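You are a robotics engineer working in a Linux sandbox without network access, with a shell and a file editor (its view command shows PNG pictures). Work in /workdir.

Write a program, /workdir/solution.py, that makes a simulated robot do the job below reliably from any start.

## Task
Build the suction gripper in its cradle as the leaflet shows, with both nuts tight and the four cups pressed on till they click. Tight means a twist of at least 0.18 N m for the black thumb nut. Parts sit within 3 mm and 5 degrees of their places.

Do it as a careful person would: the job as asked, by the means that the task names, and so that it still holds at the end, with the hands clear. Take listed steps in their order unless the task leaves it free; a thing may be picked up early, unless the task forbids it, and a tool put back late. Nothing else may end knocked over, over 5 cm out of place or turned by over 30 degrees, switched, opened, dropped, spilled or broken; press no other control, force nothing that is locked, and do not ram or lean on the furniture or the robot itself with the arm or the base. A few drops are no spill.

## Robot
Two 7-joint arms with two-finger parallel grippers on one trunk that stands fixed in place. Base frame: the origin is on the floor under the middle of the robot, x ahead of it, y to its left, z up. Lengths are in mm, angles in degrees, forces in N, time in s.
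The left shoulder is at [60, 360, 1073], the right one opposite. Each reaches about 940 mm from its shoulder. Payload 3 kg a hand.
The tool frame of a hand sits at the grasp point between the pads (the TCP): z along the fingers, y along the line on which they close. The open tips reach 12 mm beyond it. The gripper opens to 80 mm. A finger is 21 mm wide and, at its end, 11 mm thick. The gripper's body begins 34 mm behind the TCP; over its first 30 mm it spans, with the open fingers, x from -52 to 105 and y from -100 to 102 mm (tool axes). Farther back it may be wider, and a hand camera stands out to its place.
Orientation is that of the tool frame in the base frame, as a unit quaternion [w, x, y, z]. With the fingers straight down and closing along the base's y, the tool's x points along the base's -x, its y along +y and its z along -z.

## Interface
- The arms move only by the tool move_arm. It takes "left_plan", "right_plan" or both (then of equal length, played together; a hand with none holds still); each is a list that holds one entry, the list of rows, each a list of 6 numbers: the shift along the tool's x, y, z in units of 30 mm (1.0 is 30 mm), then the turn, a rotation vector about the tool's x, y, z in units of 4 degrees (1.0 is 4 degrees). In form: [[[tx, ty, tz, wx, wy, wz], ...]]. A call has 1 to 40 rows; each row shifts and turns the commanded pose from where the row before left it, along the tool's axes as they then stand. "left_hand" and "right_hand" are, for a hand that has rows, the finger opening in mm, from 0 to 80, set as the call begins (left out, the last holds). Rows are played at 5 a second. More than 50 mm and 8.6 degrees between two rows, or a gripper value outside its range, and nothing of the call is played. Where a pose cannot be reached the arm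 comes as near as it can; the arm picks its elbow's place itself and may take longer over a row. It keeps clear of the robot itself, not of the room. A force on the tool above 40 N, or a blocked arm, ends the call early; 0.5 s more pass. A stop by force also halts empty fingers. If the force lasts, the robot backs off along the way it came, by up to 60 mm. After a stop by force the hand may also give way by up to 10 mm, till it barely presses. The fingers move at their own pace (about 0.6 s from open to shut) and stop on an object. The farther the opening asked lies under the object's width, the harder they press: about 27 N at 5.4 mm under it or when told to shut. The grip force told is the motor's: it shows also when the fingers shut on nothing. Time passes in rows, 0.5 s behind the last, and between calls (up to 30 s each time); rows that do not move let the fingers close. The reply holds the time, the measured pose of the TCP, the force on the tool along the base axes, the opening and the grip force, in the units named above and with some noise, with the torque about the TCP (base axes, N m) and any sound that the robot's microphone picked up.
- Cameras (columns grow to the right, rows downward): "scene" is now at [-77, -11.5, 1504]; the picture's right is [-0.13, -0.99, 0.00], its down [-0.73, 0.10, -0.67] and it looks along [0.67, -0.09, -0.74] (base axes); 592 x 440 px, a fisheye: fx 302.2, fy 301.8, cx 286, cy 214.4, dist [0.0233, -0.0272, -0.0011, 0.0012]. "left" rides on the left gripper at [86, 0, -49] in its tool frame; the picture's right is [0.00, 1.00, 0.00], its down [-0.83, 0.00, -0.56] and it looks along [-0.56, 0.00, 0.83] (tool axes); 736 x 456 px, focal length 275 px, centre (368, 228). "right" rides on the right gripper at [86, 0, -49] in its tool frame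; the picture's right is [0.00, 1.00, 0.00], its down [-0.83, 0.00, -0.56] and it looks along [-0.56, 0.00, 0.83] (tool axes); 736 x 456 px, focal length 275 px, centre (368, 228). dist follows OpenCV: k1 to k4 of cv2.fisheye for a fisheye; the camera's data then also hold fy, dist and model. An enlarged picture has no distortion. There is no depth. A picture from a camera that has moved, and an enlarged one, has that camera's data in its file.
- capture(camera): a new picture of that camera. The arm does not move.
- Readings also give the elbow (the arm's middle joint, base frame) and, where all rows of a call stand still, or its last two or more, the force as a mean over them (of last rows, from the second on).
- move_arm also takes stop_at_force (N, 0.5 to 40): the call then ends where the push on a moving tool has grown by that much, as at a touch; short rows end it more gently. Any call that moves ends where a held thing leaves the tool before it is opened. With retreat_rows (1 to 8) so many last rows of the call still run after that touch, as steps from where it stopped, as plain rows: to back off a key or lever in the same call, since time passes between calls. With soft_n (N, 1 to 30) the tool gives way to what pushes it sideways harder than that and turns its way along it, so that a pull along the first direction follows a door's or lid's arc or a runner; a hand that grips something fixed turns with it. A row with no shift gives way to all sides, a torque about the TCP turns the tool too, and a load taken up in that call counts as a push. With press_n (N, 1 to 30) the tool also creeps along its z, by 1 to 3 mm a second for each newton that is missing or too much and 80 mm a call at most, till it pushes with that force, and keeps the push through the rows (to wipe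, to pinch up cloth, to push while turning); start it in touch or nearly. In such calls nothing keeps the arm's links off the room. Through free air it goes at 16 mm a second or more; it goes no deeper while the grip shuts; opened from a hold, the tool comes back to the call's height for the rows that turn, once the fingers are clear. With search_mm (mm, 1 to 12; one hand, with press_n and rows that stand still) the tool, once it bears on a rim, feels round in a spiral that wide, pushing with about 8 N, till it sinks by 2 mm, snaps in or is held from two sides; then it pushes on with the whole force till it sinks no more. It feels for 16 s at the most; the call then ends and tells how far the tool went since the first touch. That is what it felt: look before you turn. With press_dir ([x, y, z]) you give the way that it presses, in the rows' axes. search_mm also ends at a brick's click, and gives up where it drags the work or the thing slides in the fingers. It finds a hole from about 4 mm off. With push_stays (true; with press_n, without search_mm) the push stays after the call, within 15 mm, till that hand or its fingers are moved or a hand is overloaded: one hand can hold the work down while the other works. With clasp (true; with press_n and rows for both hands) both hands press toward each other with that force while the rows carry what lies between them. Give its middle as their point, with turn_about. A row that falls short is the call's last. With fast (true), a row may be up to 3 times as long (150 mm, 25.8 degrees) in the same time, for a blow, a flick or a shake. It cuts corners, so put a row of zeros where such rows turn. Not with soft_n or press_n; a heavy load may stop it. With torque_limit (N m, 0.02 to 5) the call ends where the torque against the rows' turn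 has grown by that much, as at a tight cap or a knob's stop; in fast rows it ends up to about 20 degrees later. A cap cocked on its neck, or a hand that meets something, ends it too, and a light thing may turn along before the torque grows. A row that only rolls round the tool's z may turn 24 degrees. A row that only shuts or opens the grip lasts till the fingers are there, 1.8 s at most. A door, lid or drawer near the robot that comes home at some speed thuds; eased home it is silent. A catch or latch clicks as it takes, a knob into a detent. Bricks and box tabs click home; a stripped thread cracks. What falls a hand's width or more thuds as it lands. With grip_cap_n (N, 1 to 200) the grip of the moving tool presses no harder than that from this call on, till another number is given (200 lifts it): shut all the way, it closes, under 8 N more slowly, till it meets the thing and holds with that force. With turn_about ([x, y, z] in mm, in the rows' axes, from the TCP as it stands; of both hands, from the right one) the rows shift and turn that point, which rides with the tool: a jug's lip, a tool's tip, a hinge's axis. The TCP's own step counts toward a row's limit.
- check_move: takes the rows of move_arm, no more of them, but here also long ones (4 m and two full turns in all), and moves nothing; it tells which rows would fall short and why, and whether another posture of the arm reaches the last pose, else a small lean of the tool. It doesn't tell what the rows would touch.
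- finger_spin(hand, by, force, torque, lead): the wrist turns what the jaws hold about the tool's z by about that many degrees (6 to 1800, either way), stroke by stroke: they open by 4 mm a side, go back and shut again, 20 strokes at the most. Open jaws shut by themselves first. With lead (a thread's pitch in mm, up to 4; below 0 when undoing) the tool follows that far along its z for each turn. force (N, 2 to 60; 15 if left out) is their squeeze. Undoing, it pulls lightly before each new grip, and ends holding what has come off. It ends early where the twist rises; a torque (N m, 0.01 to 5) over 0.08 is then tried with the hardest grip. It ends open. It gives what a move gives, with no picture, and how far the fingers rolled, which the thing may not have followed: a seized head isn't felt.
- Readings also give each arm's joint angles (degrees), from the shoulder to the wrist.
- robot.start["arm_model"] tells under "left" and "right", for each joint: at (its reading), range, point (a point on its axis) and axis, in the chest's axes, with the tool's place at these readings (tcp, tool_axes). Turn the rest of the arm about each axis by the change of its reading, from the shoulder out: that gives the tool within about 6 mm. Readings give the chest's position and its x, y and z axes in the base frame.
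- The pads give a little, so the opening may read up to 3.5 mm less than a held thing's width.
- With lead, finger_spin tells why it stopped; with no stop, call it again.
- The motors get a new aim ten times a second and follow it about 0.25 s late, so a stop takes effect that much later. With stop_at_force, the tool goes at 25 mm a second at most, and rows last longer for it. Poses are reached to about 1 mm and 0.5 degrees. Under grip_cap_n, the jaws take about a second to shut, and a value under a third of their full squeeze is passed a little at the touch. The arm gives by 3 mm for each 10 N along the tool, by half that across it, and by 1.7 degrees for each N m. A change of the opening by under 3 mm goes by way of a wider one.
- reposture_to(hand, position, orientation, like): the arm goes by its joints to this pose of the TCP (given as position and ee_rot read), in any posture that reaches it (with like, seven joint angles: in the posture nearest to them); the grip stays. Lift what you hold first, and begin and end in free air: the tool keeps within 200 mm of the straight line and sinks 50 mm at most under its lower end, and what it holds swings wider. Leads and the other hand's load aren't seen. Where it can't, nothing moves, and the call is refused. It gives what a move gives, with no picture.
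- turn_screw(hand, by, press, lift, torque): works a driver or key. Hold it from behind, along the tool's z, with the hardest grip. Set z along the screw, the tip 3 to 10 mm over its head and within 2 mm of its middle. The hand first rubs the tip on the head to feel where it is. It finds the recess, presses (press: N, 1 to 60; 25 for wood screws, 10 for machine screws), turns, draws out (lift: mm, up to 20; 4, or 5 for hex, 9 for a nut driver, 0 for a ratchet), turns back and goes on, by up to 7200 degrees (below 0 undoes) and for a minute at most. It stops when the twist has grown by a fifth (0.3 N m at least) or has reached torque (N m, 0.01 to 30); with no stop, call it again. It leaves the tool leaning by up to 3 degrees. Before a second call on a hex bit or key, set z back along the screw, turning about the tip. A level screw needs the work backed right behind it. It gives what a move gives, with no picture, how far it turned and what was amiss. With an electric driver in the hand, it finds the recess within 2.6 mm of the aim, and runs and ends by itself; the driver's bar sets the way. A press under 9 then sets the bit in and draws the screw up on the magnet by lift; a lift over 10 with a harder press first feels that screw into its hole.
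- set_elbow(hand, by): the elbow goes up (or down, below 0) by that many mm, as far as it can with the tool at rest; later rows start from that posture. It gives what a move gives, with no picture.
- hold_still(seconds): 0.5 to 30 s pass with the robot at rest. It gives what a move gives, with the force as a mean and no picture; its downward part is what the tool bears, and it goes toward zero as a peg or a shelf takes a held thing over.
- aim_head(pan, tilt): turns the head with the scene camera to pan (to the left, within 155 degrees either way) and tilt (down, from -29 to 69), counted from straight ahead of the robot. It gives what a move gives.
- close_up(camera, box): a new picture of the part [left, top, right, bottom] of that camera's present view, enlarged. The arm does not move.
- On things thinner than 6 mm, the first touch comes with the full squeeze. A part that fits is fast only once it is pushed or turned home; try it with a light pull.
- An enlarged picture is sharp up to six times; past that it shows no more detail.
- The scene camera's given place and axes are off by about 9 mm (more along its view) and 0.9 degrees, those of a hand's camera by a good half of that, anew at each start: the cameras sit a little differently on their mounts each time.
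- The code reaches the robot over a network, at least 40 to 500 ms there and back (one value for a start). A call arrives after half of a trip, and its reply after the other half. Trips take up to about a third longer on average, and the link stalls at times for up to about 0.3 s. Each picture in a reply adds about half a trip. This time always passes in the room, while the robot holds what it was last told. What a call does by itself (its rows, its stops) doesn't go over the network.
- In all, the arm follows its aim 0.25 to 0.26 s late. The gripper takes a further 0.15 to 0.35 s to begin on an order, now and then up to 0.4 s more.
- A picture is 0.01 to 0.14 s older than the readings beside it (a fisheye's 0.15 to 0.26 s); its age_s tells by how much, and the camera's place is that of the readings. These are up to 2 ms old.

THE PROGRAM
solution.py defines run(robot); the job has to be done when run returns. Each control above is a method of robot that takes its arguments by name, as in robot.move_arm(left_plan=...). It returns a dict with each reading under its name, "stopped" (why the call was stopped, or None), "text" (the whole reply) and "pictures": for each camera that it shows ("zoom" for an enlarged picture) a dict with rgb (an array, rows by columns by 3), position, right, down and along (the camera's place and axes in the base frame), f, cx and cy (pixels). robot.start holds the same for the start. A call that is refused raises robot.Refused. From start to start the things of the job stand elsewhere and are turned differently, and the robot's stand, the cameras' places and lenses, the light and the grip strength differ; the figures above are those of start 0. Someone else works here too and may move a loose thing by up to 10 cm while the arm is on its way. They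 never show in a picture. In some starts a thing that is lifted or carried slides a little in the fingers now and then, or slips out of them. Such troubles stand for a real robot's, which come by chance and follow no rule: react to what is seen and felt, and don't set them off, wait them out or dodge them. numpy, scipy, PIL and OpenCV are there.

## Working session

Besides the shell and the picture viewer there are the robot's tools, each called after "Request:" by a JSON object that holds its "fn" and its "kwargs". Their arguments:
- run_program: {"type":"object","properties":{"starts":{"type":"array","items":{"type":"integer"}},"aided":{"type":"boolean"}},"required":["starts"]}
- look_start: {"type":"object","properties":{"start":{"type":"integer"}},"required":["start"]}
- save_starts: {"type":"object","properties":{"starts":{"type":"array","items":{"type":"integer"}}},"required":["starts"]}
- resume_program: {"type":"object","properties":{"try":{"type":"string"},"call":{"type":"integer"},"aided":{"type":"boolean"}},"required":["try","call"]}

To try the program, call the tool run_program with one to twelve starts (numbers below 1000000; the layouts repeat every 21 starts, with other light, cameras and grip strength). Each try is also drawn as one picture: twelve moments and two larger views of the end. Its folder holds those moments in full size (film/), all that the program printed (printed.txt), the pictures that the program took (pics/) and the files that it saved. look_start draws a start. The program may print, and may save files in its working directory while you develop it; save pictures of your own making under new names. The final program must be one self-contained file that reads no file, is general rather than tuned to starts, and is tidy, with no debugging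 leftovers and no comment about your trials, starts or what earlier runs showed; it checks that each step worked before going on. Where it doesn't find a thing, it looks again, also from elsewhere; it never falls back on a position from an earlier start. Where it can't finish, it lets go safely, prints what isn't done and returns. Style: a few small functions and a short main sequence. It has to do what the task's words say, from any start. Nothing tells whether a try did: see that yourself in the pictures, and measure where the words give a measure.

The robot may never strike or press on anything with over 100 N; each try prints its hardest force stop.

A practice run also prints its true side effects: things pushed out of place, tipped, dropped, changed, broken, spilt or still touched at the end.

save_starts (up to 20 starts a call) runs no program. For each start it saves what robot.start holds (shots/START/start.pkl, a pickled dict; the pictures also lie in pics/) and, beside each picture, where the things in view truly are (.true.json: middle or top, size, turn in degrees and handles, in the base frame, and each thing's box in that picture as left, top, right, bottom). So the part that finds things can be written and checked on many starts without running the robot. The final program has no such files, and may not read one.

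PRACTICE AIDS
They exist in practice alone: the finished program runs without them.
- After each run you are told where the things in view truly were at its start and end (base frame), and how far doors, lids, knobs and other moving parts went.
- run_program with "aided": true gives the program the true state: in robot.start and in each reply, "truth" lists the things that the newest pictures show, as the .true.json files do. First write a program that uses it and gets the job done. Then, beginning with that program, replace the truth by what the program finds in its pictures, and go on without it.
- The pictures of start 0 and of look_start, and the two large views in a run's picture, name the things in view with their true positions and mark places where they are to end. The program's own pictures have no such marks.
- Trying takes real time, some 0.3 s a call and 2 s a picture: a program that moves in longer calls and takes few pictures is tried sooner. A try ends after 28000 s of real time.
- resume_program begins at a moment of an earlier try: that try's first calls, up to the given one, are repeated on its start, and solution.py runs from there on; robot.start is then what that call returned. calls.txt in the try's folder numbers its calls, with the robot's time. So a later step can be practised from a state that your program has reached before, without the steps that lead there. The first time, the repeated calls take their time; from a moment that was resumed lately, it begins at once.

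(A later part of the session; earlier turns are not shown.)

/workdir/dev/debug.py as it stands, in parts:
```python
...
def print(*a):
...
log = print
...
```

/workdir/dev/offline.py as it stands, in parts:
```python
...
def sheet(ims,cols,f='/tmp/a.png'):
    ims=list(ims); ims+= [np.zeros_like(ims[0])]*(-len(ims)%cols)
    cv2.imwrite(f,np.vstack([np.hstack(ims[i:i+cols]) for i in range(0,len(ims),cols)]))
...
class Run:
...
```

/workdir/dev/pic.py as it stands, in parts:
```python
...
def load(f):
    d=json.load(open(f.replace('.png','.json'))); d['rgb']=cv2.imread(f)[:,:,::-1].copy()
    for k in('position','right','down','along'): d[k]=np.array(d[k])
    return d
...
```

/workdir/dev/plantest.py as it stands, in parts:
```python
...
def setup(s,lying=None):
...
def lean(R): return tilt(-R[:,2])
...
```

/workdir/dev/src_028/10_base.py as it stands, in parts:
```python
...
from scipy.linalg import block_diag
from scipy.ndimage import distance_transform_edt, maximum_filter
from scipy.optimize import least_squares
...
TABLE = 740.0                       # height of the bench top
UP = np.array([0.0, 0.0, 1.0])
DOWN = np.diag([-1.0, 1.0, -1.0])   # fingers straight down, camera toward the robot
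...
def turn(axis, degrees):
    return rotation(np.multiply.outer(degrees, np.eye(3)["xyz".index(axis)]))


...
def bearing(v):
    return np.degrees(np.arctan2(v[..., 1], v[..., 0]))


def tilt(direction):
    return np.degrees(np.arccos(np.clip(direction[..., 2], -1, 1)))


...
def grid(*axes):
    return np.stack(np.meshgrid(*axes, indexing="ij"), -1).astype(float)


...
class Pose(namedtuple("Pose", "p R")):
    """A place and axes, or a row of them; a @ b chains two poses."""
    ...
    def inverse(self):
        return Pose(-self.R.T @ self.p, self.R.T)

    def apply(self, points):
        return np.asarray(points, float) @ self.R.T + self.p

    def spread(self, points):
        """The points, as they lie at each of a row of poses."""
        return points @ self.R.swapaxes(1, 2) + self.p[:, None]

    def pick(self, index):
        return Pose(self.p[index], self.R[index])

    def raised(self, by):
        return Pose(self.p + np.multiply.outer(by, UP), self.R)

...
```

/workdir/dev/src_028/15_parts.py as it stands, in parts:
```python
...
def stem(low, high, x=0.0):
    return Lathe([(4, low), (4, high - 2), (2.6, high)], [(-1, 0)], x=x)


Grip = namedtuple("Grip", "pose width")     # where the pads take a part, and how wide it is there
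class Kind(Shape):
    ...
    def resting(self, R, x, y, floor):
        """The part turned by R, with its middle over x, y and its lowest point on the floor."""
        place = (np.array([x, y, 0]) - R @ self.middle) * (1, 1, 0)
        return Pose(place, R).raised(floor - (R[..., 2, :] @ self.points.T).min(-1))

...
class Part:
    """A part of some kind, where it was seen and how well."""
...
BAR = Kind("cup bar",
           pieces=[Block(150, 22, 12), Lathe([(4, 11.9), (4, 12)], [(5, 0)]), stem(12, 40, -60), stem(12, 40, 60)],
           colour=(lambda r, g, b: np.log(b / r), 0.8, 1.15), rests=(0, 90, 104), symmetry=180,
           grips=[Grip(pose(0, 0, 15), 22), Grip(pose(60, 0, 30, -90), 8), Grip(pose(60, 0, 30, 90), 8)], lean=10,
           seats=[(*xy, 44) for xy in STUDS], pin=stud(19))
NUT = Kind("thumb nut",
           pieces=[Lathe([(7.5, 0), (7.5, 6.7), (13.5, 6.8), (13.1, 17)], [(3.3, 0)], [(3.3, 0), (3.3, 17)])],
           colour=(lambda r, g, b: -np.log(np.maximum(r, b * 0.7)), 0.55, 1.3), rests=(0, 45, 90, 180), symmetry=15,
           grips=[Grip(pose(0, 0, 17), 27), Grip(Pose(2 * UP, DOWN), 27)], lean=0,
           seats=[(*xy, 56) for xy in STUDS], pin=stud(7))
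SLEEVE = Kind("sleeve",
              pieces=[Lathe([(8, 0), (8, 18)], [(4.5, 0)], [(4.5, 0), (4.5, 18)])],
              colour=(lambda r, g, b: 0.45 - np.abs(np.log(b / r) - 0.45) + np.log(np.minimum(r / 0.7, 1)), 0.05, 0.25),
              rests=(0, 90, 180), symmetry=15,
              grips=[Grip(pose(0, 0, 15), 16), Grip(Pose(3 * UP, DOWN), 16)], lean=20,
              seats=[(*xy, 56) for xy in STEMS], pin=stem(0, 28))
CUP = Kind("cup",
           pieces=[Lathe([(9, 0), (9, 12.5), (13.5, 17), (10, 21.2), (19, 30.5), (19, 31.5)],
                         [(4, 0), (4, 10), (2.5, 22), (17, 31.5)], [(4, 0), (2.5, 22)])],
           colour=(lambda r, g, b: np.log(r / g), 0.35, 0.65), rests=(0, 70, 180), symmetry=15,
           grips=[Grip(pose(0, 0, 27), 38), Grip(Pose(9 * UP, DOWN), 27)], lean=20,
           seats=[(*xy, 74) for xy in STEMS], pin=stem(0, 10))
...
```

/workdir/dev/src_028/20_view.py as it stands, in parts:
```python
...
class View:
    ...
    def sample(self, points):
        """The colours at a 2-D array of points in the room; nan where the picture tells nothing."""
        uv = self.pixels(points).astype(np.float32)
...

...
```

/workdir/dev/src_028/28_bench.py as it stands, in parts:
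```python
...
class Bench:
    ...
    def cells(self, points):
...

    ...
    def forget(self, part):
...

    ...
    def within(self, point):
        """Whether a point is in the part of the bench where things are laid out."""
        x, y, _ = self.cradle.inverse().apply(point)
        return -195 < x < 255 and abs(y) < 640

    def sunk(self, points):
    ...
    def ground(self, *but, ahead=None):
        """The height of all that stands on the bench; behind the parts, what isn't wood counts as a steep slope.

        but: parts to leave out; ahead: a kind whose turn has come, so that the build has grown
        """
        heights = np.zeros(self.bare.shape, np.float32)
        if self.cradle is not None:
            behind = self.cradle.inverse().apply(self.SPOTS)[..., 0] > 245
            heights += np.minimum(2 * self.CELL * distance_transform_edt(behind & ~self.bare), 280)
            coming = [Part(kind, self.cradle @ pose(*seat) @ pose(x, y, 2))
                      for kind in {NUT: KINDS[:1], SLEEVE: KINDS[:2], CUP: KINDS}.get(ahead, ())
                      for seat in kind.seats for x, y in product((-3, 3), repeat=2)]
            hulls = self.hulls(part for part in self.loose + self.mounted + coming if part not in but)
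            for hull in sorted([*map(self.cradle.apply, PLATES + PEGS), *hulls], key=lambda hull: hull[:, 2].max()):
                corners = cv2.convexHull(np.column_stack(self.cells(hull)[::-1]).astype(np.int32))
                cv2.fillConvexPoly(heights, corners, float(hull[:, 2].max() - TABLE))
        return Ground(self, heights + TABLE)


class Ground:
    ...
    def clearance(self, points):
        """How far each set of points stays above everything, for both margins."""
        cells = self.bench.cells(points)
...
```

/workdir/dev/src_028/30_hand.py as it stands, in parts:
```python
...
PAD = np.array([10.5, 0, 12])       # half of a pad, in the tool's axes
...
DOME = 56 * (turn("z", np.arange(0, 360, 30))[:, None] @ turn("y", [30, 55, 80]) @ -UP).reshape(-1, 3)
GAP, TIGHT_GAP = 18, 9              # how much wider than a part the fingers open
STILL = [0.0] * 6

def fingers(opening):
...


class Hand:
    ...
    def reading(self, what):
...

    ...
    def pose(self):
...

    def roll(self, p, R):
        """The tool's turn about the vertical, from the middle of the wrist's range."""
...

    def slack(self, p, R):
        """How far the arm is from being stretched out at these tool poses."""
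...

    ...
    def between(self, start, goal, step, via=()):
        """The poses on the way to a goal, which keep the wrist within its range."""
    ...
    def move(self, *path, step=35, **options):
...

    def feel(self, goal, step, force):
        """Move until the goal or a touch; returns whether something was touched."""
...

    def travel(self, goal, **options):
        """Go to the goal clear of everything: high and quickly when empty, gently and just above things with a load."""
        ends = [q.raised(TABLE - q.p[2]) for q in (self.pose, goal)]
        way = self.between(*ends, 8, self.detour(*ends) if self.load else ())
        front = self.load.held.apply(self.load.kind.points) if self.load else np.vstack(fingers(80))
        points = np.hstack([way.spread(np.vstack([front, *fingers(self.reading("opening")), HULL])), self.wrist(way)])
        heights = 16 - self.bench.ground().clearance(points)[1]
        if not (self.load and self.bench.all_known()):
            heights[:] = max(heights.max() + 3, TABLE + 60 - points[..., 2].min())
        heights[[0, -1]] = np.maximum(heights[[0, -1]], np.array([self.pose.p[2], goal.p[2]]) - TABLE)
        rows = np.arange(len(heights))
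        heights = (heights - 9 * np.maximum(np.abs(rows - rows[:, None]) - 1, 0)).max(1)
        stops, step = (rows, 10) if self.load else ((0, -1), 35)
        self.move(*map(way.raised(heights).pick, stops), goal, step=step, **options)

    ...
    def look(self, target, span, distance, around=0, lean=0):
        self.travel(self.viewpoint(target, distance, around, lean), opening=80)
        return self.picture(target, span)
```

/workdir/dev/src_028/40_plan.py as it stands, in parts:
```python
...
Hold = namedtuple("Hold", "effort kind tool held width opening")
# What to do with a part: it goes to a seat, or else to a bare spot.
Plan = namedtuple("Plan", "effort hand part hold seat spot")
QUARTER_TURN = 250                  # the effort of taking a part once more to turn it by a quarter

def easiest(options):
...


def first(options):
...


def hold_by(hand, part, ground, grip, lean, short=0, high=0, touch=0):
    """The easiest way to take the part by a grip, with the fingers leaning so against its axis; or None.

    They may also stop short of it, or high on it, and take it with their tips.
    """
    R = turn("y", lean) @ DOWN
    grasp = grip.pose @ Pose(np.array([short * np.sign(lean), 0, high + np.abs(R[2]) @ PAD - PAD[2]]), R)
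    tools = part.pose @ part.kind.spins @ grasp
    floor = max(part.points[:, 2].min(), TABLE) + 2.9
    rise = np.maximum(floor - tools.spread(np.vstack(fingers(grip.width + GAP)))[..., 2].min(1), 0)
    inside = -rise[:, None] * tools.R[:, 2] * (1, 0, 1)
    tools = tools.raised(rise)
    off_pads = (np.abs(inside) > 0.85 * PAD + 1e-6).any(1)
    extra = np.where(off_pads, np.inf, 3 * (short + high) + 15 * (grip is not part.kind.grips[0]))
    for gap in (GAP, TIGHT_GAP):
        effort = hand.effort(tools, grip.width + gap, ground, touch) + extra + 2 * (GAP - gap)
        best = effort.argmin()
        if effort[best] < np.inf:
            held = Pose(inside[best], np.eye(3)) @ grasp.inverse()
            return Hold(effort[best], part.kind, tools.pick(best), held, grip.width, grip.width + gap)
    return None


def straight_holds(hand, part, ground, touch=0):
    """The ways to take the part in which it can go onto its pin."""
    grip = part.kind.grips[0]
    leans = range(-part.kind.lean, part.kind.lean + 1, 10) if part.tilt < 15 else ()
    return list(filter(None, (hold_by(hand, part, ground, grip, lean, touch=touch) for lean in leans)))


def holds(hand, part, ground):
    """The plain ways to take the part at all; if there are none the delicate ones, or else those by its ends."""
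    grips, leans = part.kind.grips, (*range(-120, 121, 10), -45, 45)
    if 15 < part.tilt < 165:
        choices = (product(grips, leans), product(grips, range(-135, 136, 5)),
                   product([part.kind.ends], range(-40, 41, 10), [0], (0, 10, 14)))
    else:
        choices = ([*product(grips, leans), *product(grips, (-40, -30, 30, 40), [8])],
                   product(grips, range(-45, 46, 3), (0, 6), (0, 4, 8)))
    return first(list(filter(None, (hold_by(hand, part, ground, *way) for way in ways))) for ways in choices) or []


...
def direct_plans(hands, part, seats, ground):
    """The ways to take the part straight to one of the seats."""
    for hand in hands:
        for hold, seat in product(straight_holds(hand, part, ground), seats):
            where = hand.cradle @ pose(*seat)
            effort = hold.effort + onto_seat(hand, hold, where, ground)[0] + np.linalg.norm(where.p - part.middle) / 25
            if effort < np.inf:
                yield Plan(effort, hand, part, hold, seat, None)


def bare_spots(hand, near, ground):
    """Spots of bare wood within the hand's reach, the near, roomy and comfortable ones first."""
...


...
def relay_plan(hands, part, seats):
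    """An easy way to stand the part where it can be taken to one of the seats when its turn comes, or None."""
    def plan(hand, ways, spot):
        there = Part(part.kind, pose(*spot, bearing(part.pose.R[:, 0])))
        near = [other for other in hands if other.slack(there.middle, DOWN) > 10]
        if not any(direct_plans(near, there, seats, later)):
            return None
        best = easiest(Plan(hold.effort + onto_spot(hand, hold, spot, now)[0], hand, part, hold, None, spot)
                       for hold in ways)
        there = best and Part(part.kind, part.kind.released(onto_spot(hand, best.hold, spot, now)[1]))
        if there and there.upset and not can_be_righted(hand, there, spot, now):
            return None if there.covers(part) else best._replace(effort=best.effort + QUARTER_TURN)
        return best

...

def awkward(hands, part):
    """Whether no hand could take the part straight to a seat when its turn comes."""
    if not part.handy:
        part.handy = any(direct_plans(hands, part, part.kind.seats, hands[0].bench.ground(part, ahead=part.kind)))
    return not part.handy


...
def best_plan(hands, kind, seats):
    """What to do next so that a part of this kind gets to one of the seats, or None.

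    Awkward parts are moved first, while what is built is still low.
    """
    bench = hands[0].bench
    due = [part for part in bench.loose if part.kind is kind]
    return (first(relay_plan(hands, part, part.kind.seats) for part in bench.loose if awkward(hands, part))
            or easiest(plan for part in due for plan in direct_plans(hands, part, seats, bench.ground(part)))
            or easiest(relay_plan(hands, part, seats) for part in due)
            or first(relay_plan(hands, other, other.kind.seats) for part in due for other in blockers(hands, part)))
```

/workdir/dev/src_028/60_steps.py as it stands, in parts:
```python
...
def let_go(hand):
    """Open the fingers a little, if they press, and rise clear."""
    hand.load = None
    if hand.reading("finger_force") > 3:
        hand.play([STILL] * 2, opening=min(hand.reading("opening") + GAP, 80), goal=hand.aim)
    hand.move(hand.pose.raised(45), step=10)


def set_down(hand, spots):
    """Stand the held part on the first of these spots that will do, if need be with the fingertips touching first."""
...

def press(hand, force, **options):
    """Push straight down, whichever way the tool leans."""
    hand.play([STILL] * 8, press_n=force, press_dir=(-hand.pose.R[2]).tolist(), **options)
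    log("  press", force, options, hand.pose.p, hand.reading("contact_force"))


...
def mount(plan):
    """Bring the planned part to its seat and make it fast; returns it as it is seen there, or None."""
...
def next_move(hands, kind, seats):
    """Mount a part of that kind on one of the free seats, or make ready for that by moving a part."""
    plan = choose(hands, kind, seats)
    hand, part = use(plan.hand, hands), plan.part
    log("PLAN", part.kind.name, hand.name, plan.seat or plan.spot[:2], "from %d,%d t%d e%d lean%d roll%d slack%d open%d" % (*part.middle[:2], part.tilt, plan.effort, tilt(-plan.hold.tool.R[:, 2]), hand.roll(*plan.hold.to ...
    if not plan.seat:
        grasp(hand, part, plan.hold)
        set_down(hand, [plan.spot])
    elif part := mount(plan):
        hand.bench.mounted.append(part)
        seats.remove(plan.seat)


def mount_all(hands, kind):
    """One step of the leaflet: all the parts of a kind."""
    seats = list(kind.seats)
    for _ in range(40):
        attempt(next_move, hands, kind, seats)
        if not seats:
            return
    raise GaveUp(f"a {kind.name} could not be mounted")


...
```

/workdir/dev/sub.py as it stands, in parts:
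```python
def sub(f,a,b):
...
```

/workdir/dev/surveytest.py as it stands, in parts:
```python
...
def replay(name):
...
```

```bash
cd /workdir && python3 - <<'E'
exec(open('dev/sub.py').read())
between('40_plan.py','def hold_by(','def straight_holds','''def hold_by(hand, part, ground, grip, lean, short=0, high=0, aside=0, touch=0):
    """The easiest way to take the part by a grip, with the fingers leaning so against its axis; or None.

    They may also stop short of it, or high on it, and take it with their tips;
    or stand wide open to one side (aside: -1 or 1) and draw it in as they shut.
    """
    R = turn("y", lean) @ DOWN
    grasp = grip.pose @ Pose(np.array([short * np.sign(lean), 0, high + np.abs(R[2]) @ PAD - PAD[2]]), R)
    tools = part.pose @ part.kind.spins @ grasp @ pose(0, aside * (OPEN - grip.width - TIGHT_GAP) / 2, 0)
    floor = max(part.points[:, 2].min(), TABLE) + 2.9
    rise = np.maximum(floor - tools.spread(np.vstack(fingers(grip.width + GAP)))[..., 2].min(1), 0)
    inside = -rise[:, None] * tools.R[:, 2] * (1, 0, 1)
    tools = tools.raised(rise)
    off_pads = (np.abs(inside) > 0.85 * PAD + 1e-6).any(1)
    extra = np.where(off_pads, np.inf, 3 * (short + high) + 15 * (grip is not part.kind.grips[0]))
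    for gap in (GAP, TIGHT_GAP):
        effort = hand.effort(tools, grip.width + gap, ground, touch) + extra + 2 * (GAP - gap)
        if aside:
            effort += hand.effort(tools, OPEN, ground)
        best = effort.argmin()
        if effort[best] < np.inf:
            held = Pose(inside[best], np.eye(3)) @ grasp.inverse()
            return Hold(effort[best], part.kind, tools.pick(best), held, grip.width, OPEN if aside else grip.width + gap)
    return None


''')
sub('40_plan.py','''                   product(grips, range(-45, 46, 3), (0, 6), (0, 4, 8)))
''','''                   product(grips, range(-45, 46, 3), (0, 6), (0, 4, 8)),
                   product(grips, range(-45, 46, 3), (0, 6), (0, 4), (-1, 1)))
''')
sub('30_hand.py','''GAP, TIGHT_GAP = 18, 9              # how much wider than a part the fingers open
''','''OPEN = 80
GAP, TIGHT_GAP = 18, 9              # how much wider than a part the fingers open
''')
sub('30_hand.py','np.vstack(fingers(80))','np.vstack(fingers(OPEN))')
sub('30_hand.py','opening=80)','opening=OPEN)')
sub('60_steps.py','+ GAP, 80)','+ GAP, OPEN)')
E
cat > /tmp/b112.py <<'E'
src=open('/workdir/dev/plantest.py').read().split('def lean(')[0]; exec(src)
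def ch(hands,q,g):
    H=[x for h in hands for x in holds(h,q,g)]
    return '#' if not H else 'a' if all(x.opening==80 for x in H) else '.'
if sys.argv[1]=='0':
  b,hands=setup(7); b.loose=[]; b.bare[:]=True
  b.mounted=[Part(k,b.cradle@pose(*s)) for k in (BAR,NUT) for s in k.seats]+[Part(SLEEVE,b.cradle@pose(*s)) for s in SLEEVE.seats if s[:2]!=(60,-78)]
  g=b.ground(); q=Part(SLEEVE,pose(860,-22,740)); t0=time.time(); print('112',ch(hands,q,g),time.time()-t0)
  b,hands=setup(1); b.bare[:]=True; g=b.ground(*b.loose)
  for k,t in ((NUT,0),(SLEEVE,0),(CUP,0),(CUP,180)):
    lo,hi=880,940
    while hi-lo>1.5:
        m=(lo+hi)/2; q=Part(k,k.resting(turn('z',30)@turn('x',t),60+np.sqrt(m*m-200**2),-560,740))
        if holds(hands[1],q,g): lo=m
        else: hi=m
    print(k.name,t,lo)
for s in ((7,),(18,))[int(sys.argv[1])]:
  b,hands=setup(s); b.loose=[]; b.bare[:]=True
  b.mounted=[Part(k,b.cradle@pose(*s)) for k in (BAR,NUT,SLEEVE) for s in k.seats]; g=b.ground(); print(b.cradle.p)
  for x in (180,150,120,95):
    print('%4d '%x+''.join(ch(hands,Part(SLEEVE,b.cradle@pose(x,y,0)),g) for y in range(210,-211,-30)))
E
export OMP_NUM_THREADS=1; timeout 560 python3 /tmp/b112.py 0 > /tmp/l0.txt & timeout 560 python3 /tmp/b112.py 1 > /tmp/l1.txt; wait; cat /tmp/l0.txt /tmp/l1.txt
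```

```text
112 # 5.153259038925171
thumb nut 0 897.8125
sleeve 0 898.75
cup 0 899.6875
cup 180 899.6875
[ 714. -129.  740.]
 180 ..###..........
 150 ...#a..........
 120 ...###.........
  95 ....##.........
[749.  47. 740.]
 180 ..a##########a.
 150 ....########a..
 120 ....########...
  95 ....#######....
```

```bash
cd /workdir && cp dev/src_028/40_plan.py dev/src/40_plan.py && python3 - <<'E'
exec(open('dev/sub.py').read())
sub('40_plan.py','''# What to do with a part: it goes to a seat, or else to a bare spot.
Plan = namedtuple("Plan", "effort hand part hold seat spot")
''','''# What to do with a part: it goes to a seat or to a bare spot, or it is a bar that makes a stroke.
Plan = namedtuple("Plan", "effort hand part hold seat spot stroke", defaults=[None] * 3)
# A way to sweep a far part nearer: a row of poses of the bar that does it.
Stroke = namedtuple("Stroke", "effort part bars")
''')
sub('40_plan.py','yield Plan(effort, hand, part, hold, seat, None)','yield Plan(effort, hand, part, hold, seat=seat)')
sub('40_plan.py','hand, part, hold, None, spot)','hand, part, hold, spot=spot)')
sub('40_plan.py','''def awkward(hands, part):''','''def strokes(hand, part, ground):
    """The free ways in which a bar that reaches out aslant from the hand can sweep the part nearer."""
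    for side, slant, length in product((-1, 1), range(20, 70, 10), (60, 100)):
        R = turn("z", bearing(hand.shoulder - part.middle) + side * slant)
        push = -side * R[:, 1]
        behind = ((part.middle - part.points) @ push).max() + 20
        start = Pose(np.r_[part.middle[:2], TABLE + 4] + 48 * R[:, 0] - behind * push, R)
        shifts = Pose(np.outer(np.linspace(0, length, 11), push), turn("z", np.zeros(11)))
        swept = np.vstack([start.apply(BAR.points), part.points + 4 * UP])
        if ground.clearance(shifts.spread(swept))[1].min() > -1:
            yield Stroke(-3 * length * np.sin(np.radians(slant)), part, shifts @ start)


def rake_plans(hands, part):
    """The ways to fetch a part that no hand can reach, with a loose bar held by one stem."""
    bench = hands[0].bench
    if any(holds(hand, part, bench.ground(*bench.loose)) for hand in hands):
        return
    for hand, bar in product(hands, (bar for bar in bench.loose if bar.kind is BAR and bar.tilt < 15)):
        around, beyond = bench.ground(bar), bench.ground(bar, part)
        ways = (hold_by(hand, bar, around, Grip(pose(60, 0, 30, yaw), 8), lean)
                for yaw, lean in product(range(0, 360, 15), (-42, -30, -18, 18, 30, 42)))
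        for hold, stroke in product(filter(None, ways), strokes(hand, part, beyond)):
            effort = hand.effort(stroke.bars @ hold.held.inverse(), hold.width, around).max()
            yield Plan(effort + hold.effort + stroke.effort, hand, bar, hold, stroke=stroke)


def awkward(hands, part):''')
sub('40_plan.py','''    Awkward parts are moved first, while what is built is still low.
''','''    Awkward parts are moved first, while what is built is still low and a bar is at hand.
''')
sub('40_plan.py','''    return (first(relay_plan(hands, part, part.kind.seats) for part in bench.loose if awkward(hands, part))
''','''    hard = [part for part in bench.loose if awkward(hands, part)]
    return (first(relay_plan(hands, part, part.kind.seats) for part in hard)
            or first(easiest(rake_plans(hands, part)) for part in hard)
''')
sub('60_steps.py','''def press(hand''','''def sweep(hand, stroke):
    """Lower the held bar behind a far part and draw it along."""
    tools, part = stroke.bars @ hand.load.held.inverse(), stroke.part
    hand.travel(tools.pick(0).raised(40))
    hand.feel(tools.pick(0), 5, 3)
    hand.feel(tools.pick(-1), 4, 6)
    shift = (hand.pose.p - tools.p[1]) * (1, 1, 0)
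    log("swept", shift, hand.pose.p - tools.p[-1], hand.reading("contact_force"), hand.reply["stopped"])
    hand.bench.forget(part)
    hand.bench.loose.append(Part(part.kind, Pose(part.pose.p + shift, part.pose.R)))
    hand.move(hand.pose.raised(40), step=8)


def press(hand''')
between('60_steps.py','    log("PLAN"','def mount_all','''    log("PLAN", part.kind.name, hand.name, plan.seat or ("RAKE" if plan.stroke else plan.spot[:2]), "from %d,%d t%d e%d lean%d roll%d slack%d open%d" % (*part.middle[:2], part.tilt, plan.effort, tilt(-plan.hold.tool.R[:, 2]), hand.roll(*plan.hold.tool), hand.slack(*plan.hold.tool), plan.hold.opening))
    if plan.stroke:
        grasp(hand, part, plan.hold)
        sweep(hand, plan.stroke)
        set_down(hand, bare_spots(hand, part.middle, hand.bench.ground()))
    elif not plan.seat:
        grasp(hand, part, plan.hold)
        set_down(hand, [plan.spot])
    elif part := mount(plan):
        hand.bench.mounted.append(part)
        seats.remove(plan.seat)


''')
E
python3 - <<'E'
import json,glob
for s in range(20):
    T={}
    for f in glob.glob(f'/workdir/shots/{s}/pics/*.true.json'):
        for t in json.load(open(f))['things']: T[t['name']]=t
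    b=T.get('gripper beam',{'centre':[0,0]})['centre']
    print(s,[(n,round(t['centre'][0]-b[0]),round(t['centre'][1]-b[1]),[round(x) for x in t.get('size',[])]) for n,t in T.items() if n.split()[-1] not in ('bar','nut','sleeve','cup','beam')])
E
cat dev/surveytest.py
```

```text
0 []
1 []
2 []
3 []
4 []
5 []
6 []
7 []
8 []
9 []
10 []
11 []
12 []
13 []
14 []
15 []
16 []
17 []
18 []
19 []
exec(open('/workdir/dev/offline.py').read())
def surveyviews(r):
    return [r.view(n) for n in list(range(6,15))+list(range(20,29))]
def things(V):
    T={}
    for v in V:
        for t in v.m['truth'] or []:
            n=t['name'].split()[-1]
            if n in KN and not any(k[0]==n and np.linalg.norm(np.subtract(k[1],t['centre']))<5 for k in T): T[(n,tuple(t['centre']))]=t
    return T
class FakeHand:
    def __init__(s,b,v): s.bench,s.v,s.wood,s.cradle=b,v,v.wood,v.cradle
    def look(s,*a,**k): return s.v
def replay(name):
    r=Run(name); V=surveyviews(r); b=Bench()
    for v in V:
        b.cradle=v.cradle; scan(FakeHand(b,v),v.target)
    return b,V
if __name__=='__main__':
  log=lambda *a:0
  for name in sys.argv[1:]:
    t0=time.time(); b,V=replay(name); T=things(V); out=[]; used=set(); sc=[]
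    for (n,c),t in T.items():
        p=min(b.loose,key=lambda p:np.linalg.norm((p.middle-c)[:2])); d=np.linalg.norm((p.middle-c)[:2])
        ok=d<8 and p.kind is KN[n] and abs(p.tilt-t['tilt'])<20
        if d<20: used.add(id(p))
        if ok: sc.append(f'{n[0]}{p.score*100:.0f}')
        else: out.append(f'MISS {n} {np.round(c).astype(int)} t{t["tilt"]:.0f}'+(f' (as {p.kind.name[-3:]} d{d:.0f} t{p.tilt:.0f} {p.score:.2f})' if d<20 else ''))
    out+=[f'FALSE {p.kind.name[-3:]} {b.cradle.inverse().apply(p.middle).round().astype(int)} t{p.tilt:.0f} {p.score:.2f}' for p in b.loose if id(p) not in used]
    print(name[4:],len(T),'%.0fs'%(time.time()-t0),' '.join(sorted(sc)),'\n     ','; '.join(out),flush=True)
    pickle.dump((b.cradle.p,b.cradle.R,b.bare,[(p.kind.name,*p.pose,p.score) for p in b.loose]),open(f'/tmp/bench_{name}.pkl','wb'))
```

```bash
cd /workdir && sed -i 's/return -195 < x < 255 and abs(y) < 640/return -195 < x < 320 and abs(y) < 640/' dev/src/28_bench.py && cat > /tmp/m.py <<'E'
src=open('/workdir/dev/surveytest.py').read().split("if __name__")[0]; exec(src)
log=lambda *a:0
ims=[]
for name in sys.argv[2:]:
    b,V=replay(name); r=Run(name)
    P=b.cradle.apply(grid(np.arange(420,100,-2),np.arange(640,-640,-2),[0])[:,:,0])
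    S=np.array([v.sample(P) for v in V]); import warnings; warnings.simplefilter('ignore'); im=np.nan_to_num(np.nanmedian(S,0)).astype(np.uint8)[...,::-1].copy()
    bare=b.bare[b.cells(P)]; im[~bare]=im[~bare]*.75+np.array([60,0,60]); 
    for x in (255,320): im[(420-x)//2,::4]=255
    for p in b.loose:
        l=b.cradle.inverse().apply(p.middle)
        if l[0]>240: cv2.circle(im,(int((640-l[1])/2),int((420-l[0])/2)),8,(0,255,0),1); print(name,p.kind.name,l.round(),round(p.score,2))
    cv2.putText(im,name,(2,12),0,.4,(255,255,255),1); ims.append(im)
pickle.dump(ims,open(f'/tmp/m{sys.argv[1]}.pkl','wb'))
E
export OMP_NUM_THREADS=1; (python3 /tmp/m.py 0 028_start114 023_start60 028_start108 028_start110 028_start112 & python3 /tmp/m.py 1 026_start100 026_start101 028_start117 027_start102 028_start116; wait); python3 -c "
exec(open('/workdir/dev/offline.py').read())
sheet(sum((pickle.load(open(f'/tmp/m{i}.pkl','rb')) for i in (0,1)),[]),2)"
```

```text
023_start60 cup [ 278. -170.   16.] 0.07
028_start108 cup bar [310. -47.  11.] 0.29
028_start110 cup [ 261. -181.   19.] 0.09
027_start102 cup [ 280. -169.   15.] 0.1
028_start116 sleeve [257. 139.  10.] 0.4
```

View /tmp/a.png

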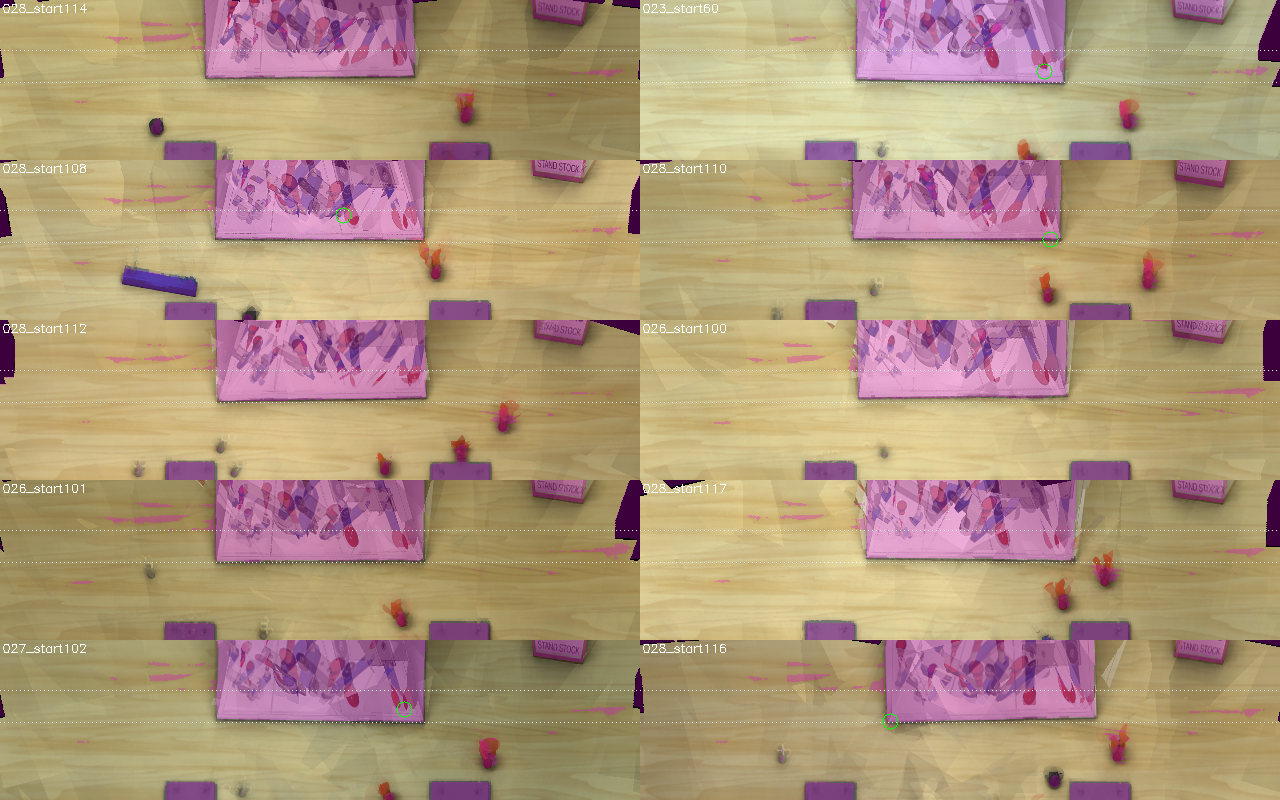

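```bash
cd /workdir && python3 - <<'E'
exec(open('dev/sub.py').read())
sub('28_bench.py','''        """Whether a point is in the part of the bench where things are laid out."""
        x, y, _ = self.cradle.inverse().apply(point)
        return -195 < x < 320 and abs(y) < 640
''','''        """Whether a point is on the bench, and before or beside the leaflet."""
        x, y, _ = self.cradle.inverse().apply(point)
        return -195 < x < (255 if abs(y) < 225 else 335) and abs(y) < 640
''')
sub('28_bench.py','''            heights += np.minimum(2 * self.CELL * distance_transform_edt(behind & ~self.bare), 280)
''','''            unknown = binary_opening(behind & ~self.bare, np.ones((9, 9)))      # thin streaks are the wood's grain
            heights += np.minimum(2 * self.CELL * distance_transform_edt(unknown), 280)
''')
sub('10_base.py','import distance_transform_edt','import binary_opening, distance_transform_edt')
E
cat > dev/raketest.py <<'E'
src=open('/workdir/dev/plantest.py').read().split('def lean(')[0]; exec(src)
rng=np.random.default_rng(int(sys.argv[1]))
for s in range(20)[int(sys.argv[1])::2]:
    b,hands=setup(s); l=b.cradle.inverse().apply(b.SPOTS); b.bare&=~((l[...,0]>255)&(abs(l[...,1])<215))&~((l[...,0]>375)&(l[...,1]<-410)&(l[...,1]>-540))
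    far=sorted(b.loose,key=lambda p:-np.hypot(p.middle[0]-60,abs(p.middle[1])-360))[:2]; out=[]
    for part in far:
        for _ in range(60):
            d=min(rng.uniform(30,110),100)*turn('z',rng.uniform(0,360))[:,0]; m=part.middle+d; r=np.hypot(m[0]-60,abs(m[1])-360)
            q=Part(part.kind,part.kind.resting(part.pose.R if part.kind is not CUP else turn('x',180),*m[:2],740))
            if r>897 and b.within(m) and b.ground(part).room[b.cells(q.points)].min()>2: break
        else: continue
        keep=b.loose; b.loose=[p for p in keep if p is not part]+[q]; t0=time.time()
        p=easiest(rake_plans(hands,q))
        if p:
            e=q.middle+p.stroke.bars.p[-1]-p.stroke.bars.p[1]; t=p.stroke.bars@p.hold.held.inverse()
            out.append('%s r%.0f>%.0f lean%.0f sl%.0f e%.0f'%(q.kind.name[-3:],r,np.hypot(e[0]-60,abs(e[1])-360),tilt(-p.hold.tool.R[:,2]),p.hand.slack(*t).min(),p.effort))
        else: out.append('%s r%.0f NONE %s strokes %s'%(q.kind.name[-3:],r,b.cradle.inverse().apply(m)[:2].round(),[len(list(strokes(h,q,b.ground(q)))) for h in hands]))
        b.loose=keep
    print(s,' | '.join(out),'%.0fs'%(time.time()-t0),flush=True)
E
export OMP_NUM_THREADS=1; (timeout 560 python3 dev/raketest.py 0 > /tmp/l0.txt & timeout 560 python3 dev/raketest.py 1 > /tmp/l1.txt; wait); cat /tmp/l0.txt /tmp/l1.txt
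```

```text
0 eve r914 NONE [211.  64.] strokes [0, 0] | cup r898 NONE [ 244. -234.] strokes [0, 0] 3s
2  3s
4 cup r923 NONE [ 231. -112.] strokes [0, 0] | eve r898 NONE [209. 100.] strokes [0, 0] 3s
6 eve r910 NONE [197. 104.] strokes [0, 4] 3s
8 nut r903>836 lean30 sl8 e-141 4s
10 cup r911 NONE [ 246. -234.] strokes [0, 0] | eve r898 NONE [227. 176.] strokes [0, 0] 3s
12 cup r901 NONE [ 211. -192.] strokes [0, 0] | cup r928 NONE [ 222. -135.] strokes [0, 0] 3s
14 cup r907>873 lean30 sl21 e-36 | cup r909 NONE [ 213. -100.] strokes [0, 0] 3s
16 eve r911 NONE [208.  84.] strokes [0, 0] 3s
18 cup r964 NONE [ 272. -324.] strokes [4, 12] | cup r922 NONE [ 194. -139.] strokes [2, 0] 3s
1 cup r908 NONE [ 239. -276.] strokes [0, 0] | cup r913 NONE [ 214. -159.] strokes [1, 0] 3s
3 cup r917>884 lean30 sl11 e-29 | bar r918 NONE [263. 301.] strokes [0, 0] 4s
5 eve r940 NONE [230. 186.] strokes [0, 0] | cup r942>901 lean30 sl3 e-45 7s
7 cup r954>927 lean30 sl7 e-18 | eve r939 NONE [250. 237.] strokes [0, 0] 3s
9 cup r905>871 lean30 sl23 e-20 3s
11 cup r904>864 lean30 sl5 e-44 | eve r934>879 lean30 sl2 e-79 7s
13 eve r921 NONE [242. 208.] strokes [0, 0] 4s
15 cup r907>866 lean30 sl3 e-27 | eve r926 NONE [265. 236.] strokes [0, 0] 3s
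17 eve r931>876 lean30 sl5 e-103 | cup r922 NONE [ 232. -188.] strokes [0, 0] 3s
19 cup r918 NONE [ 205. -118.] strokes [0, 0] | cup r898 NONE [170. -85.] strokes [0, 0] 3s
```

```bash
cd /workdir && python3 - <<'E'
exec(open('dev/sub.py').read())
between('40_plan.py','def strokes(','def awkward','''def strokes(hand, part, ground):
    """The free ways in which a bar that reaches out aslant from the hand can sweep the part nearer."""
    for side, slant, overlap in product((-1, 1), range(15, 80, 8), (25, 12)):
        R = turn("z", bearing(hand.shoulder - part.middle) + side * slant)
        push = -side * R[:, 1]
        behind = ((part.middle - part.points) @ push).max() + 18
        start = Pose(np.r_[part.middle[:2], TABLE + 4] + (75 - overlap) * R[:, 0] - behind * push, R)
        shifts = Pose(np.outer(np.arange(0, 130, 7), push), turn("z", np.zeros(19)))
        swept = np.vstack([start.apply(BAR.points * (1.05, 1.4, 1)), part.points + 4 * UP])
        free = np.cumprod(ground.clearance(shifts.spread(swept))[0] > 0).sum()
        gain = np.diff(hand.slack(part.middle + shifts.p[[1, max(free - 1, 1)]], DOWN))[0]
        if gain > 12:
            yield Stroke(-3 * min(gain, 70) - overlap, part, shifts.pick(slice(free)) @ start)


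def rake_plans(hands, part):
    """The ways to fetch a part that no hand can reach, with a loose bar held by one stem."""
    bench = hands[0].bench
    if any(holds(hand, part, bench.ground(*bench.loose)) for hand in hands):
        return
    for hand, bar in product(hands, (bar for bar in bench.loose if bar.kind is BAR and bar.tilt < 15)):
        around, beyond = bench.ground(bar), bench.ground(bar, part)
        ways = (hold_by(hand, bar, around, Grip(pose(60, 0, 30, yaw), 8), lean)
                for yaw, lean in product(range(0, 360, 15), (-42, -30, -18, 18, 30, 42)))
        for hold, stroke in product(filter(None, ways), strokes(hand, part, beyond)):
            effort = hand.effort(stroke.bars @ hold.held.inverse(), hold.width, around).max()
            yield Plan(effort + hold.effort + stroke.effort, hand, bar, hold, stroke=stroke)


''')
E
export OMP_NUM_THREADS=1; (timeout 560 python3 dev/raketest.py 0 > /tmp/l0.txt & timeout 560 python3 dev/raketest.py 1 > /tmp/l1.txt; wait); cat /tmp/l0.txt /tmp/l1.txt
```

```text
0 eve r914>893 lean18 sl24 e-19 | cup r898>843 lean42 sl5 e-53 5s
2  5s
4 cup r923>883 lean18 sl16 e-64 | eve r898>855 lean30 sl3 e-27 6s
6 eve r910>893 lean42 sl14 e37 6s
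8 nut r903>825 lean30 sl9 e-133 11s
10 cup r911>876 lean30 sl14 e-33 | eve r898>880 lean18 sl50 e-9 4s
12 cup r901 NONE [ 211. -192.] strokes [0, 0] | cup r928 NONE [ 222. -135.] strokes [0, 0] 4s
14 cup r907>847 lean30 sl10 e-117 | cup r909 NONE [ 213. -100.] strokes [4, 0] 6s
16 eve r911>832 lean30 sl6 e-133 8s
18 cup r964 NONE [ 272. -324.] strokes [15, 27] | cup r922 NONE [ 194. -139.] strokes [14, 15] 7s
1 cup r908 NONE [ 239. -276.] strokes [0, 6] | cup r913>890 lean18 sl21 e-35 5s
3 cup r917>868 lean30 sl7 e-72 | bar r918>863 lean30 sl5 e-71 5s
5 eve r940>925 lean18 sl11 e2 | cup r942>873 lean42 sl4 e-95 13s
7 cup r954>898 lean30 sl3 e-70 | eve r939>904 lean30 sl9 e-29 5s
9 cup r905>855 lean30 sl12 e-71 6s
11 cup r904>826 lean30 sl4 e-113 | eve r934>864 lean30 sl7 e-143 13s
13 eve r921 NONE [242. 208.] strokes [0, 0] 4s
15 cup r907>850 lean30 sl1 e-61 | eve r926 NONE [265. 236.] strokes [0, 0] 4s
17 eve r931>861 lean30 sl8 e-146 | cup r922 NONE [ 232. -188.] strokes [0, 0] 4s
19 cup r918>880 lean30 sl22 e28 | cup r898>838 lean18 sl23 e-57 5s
```

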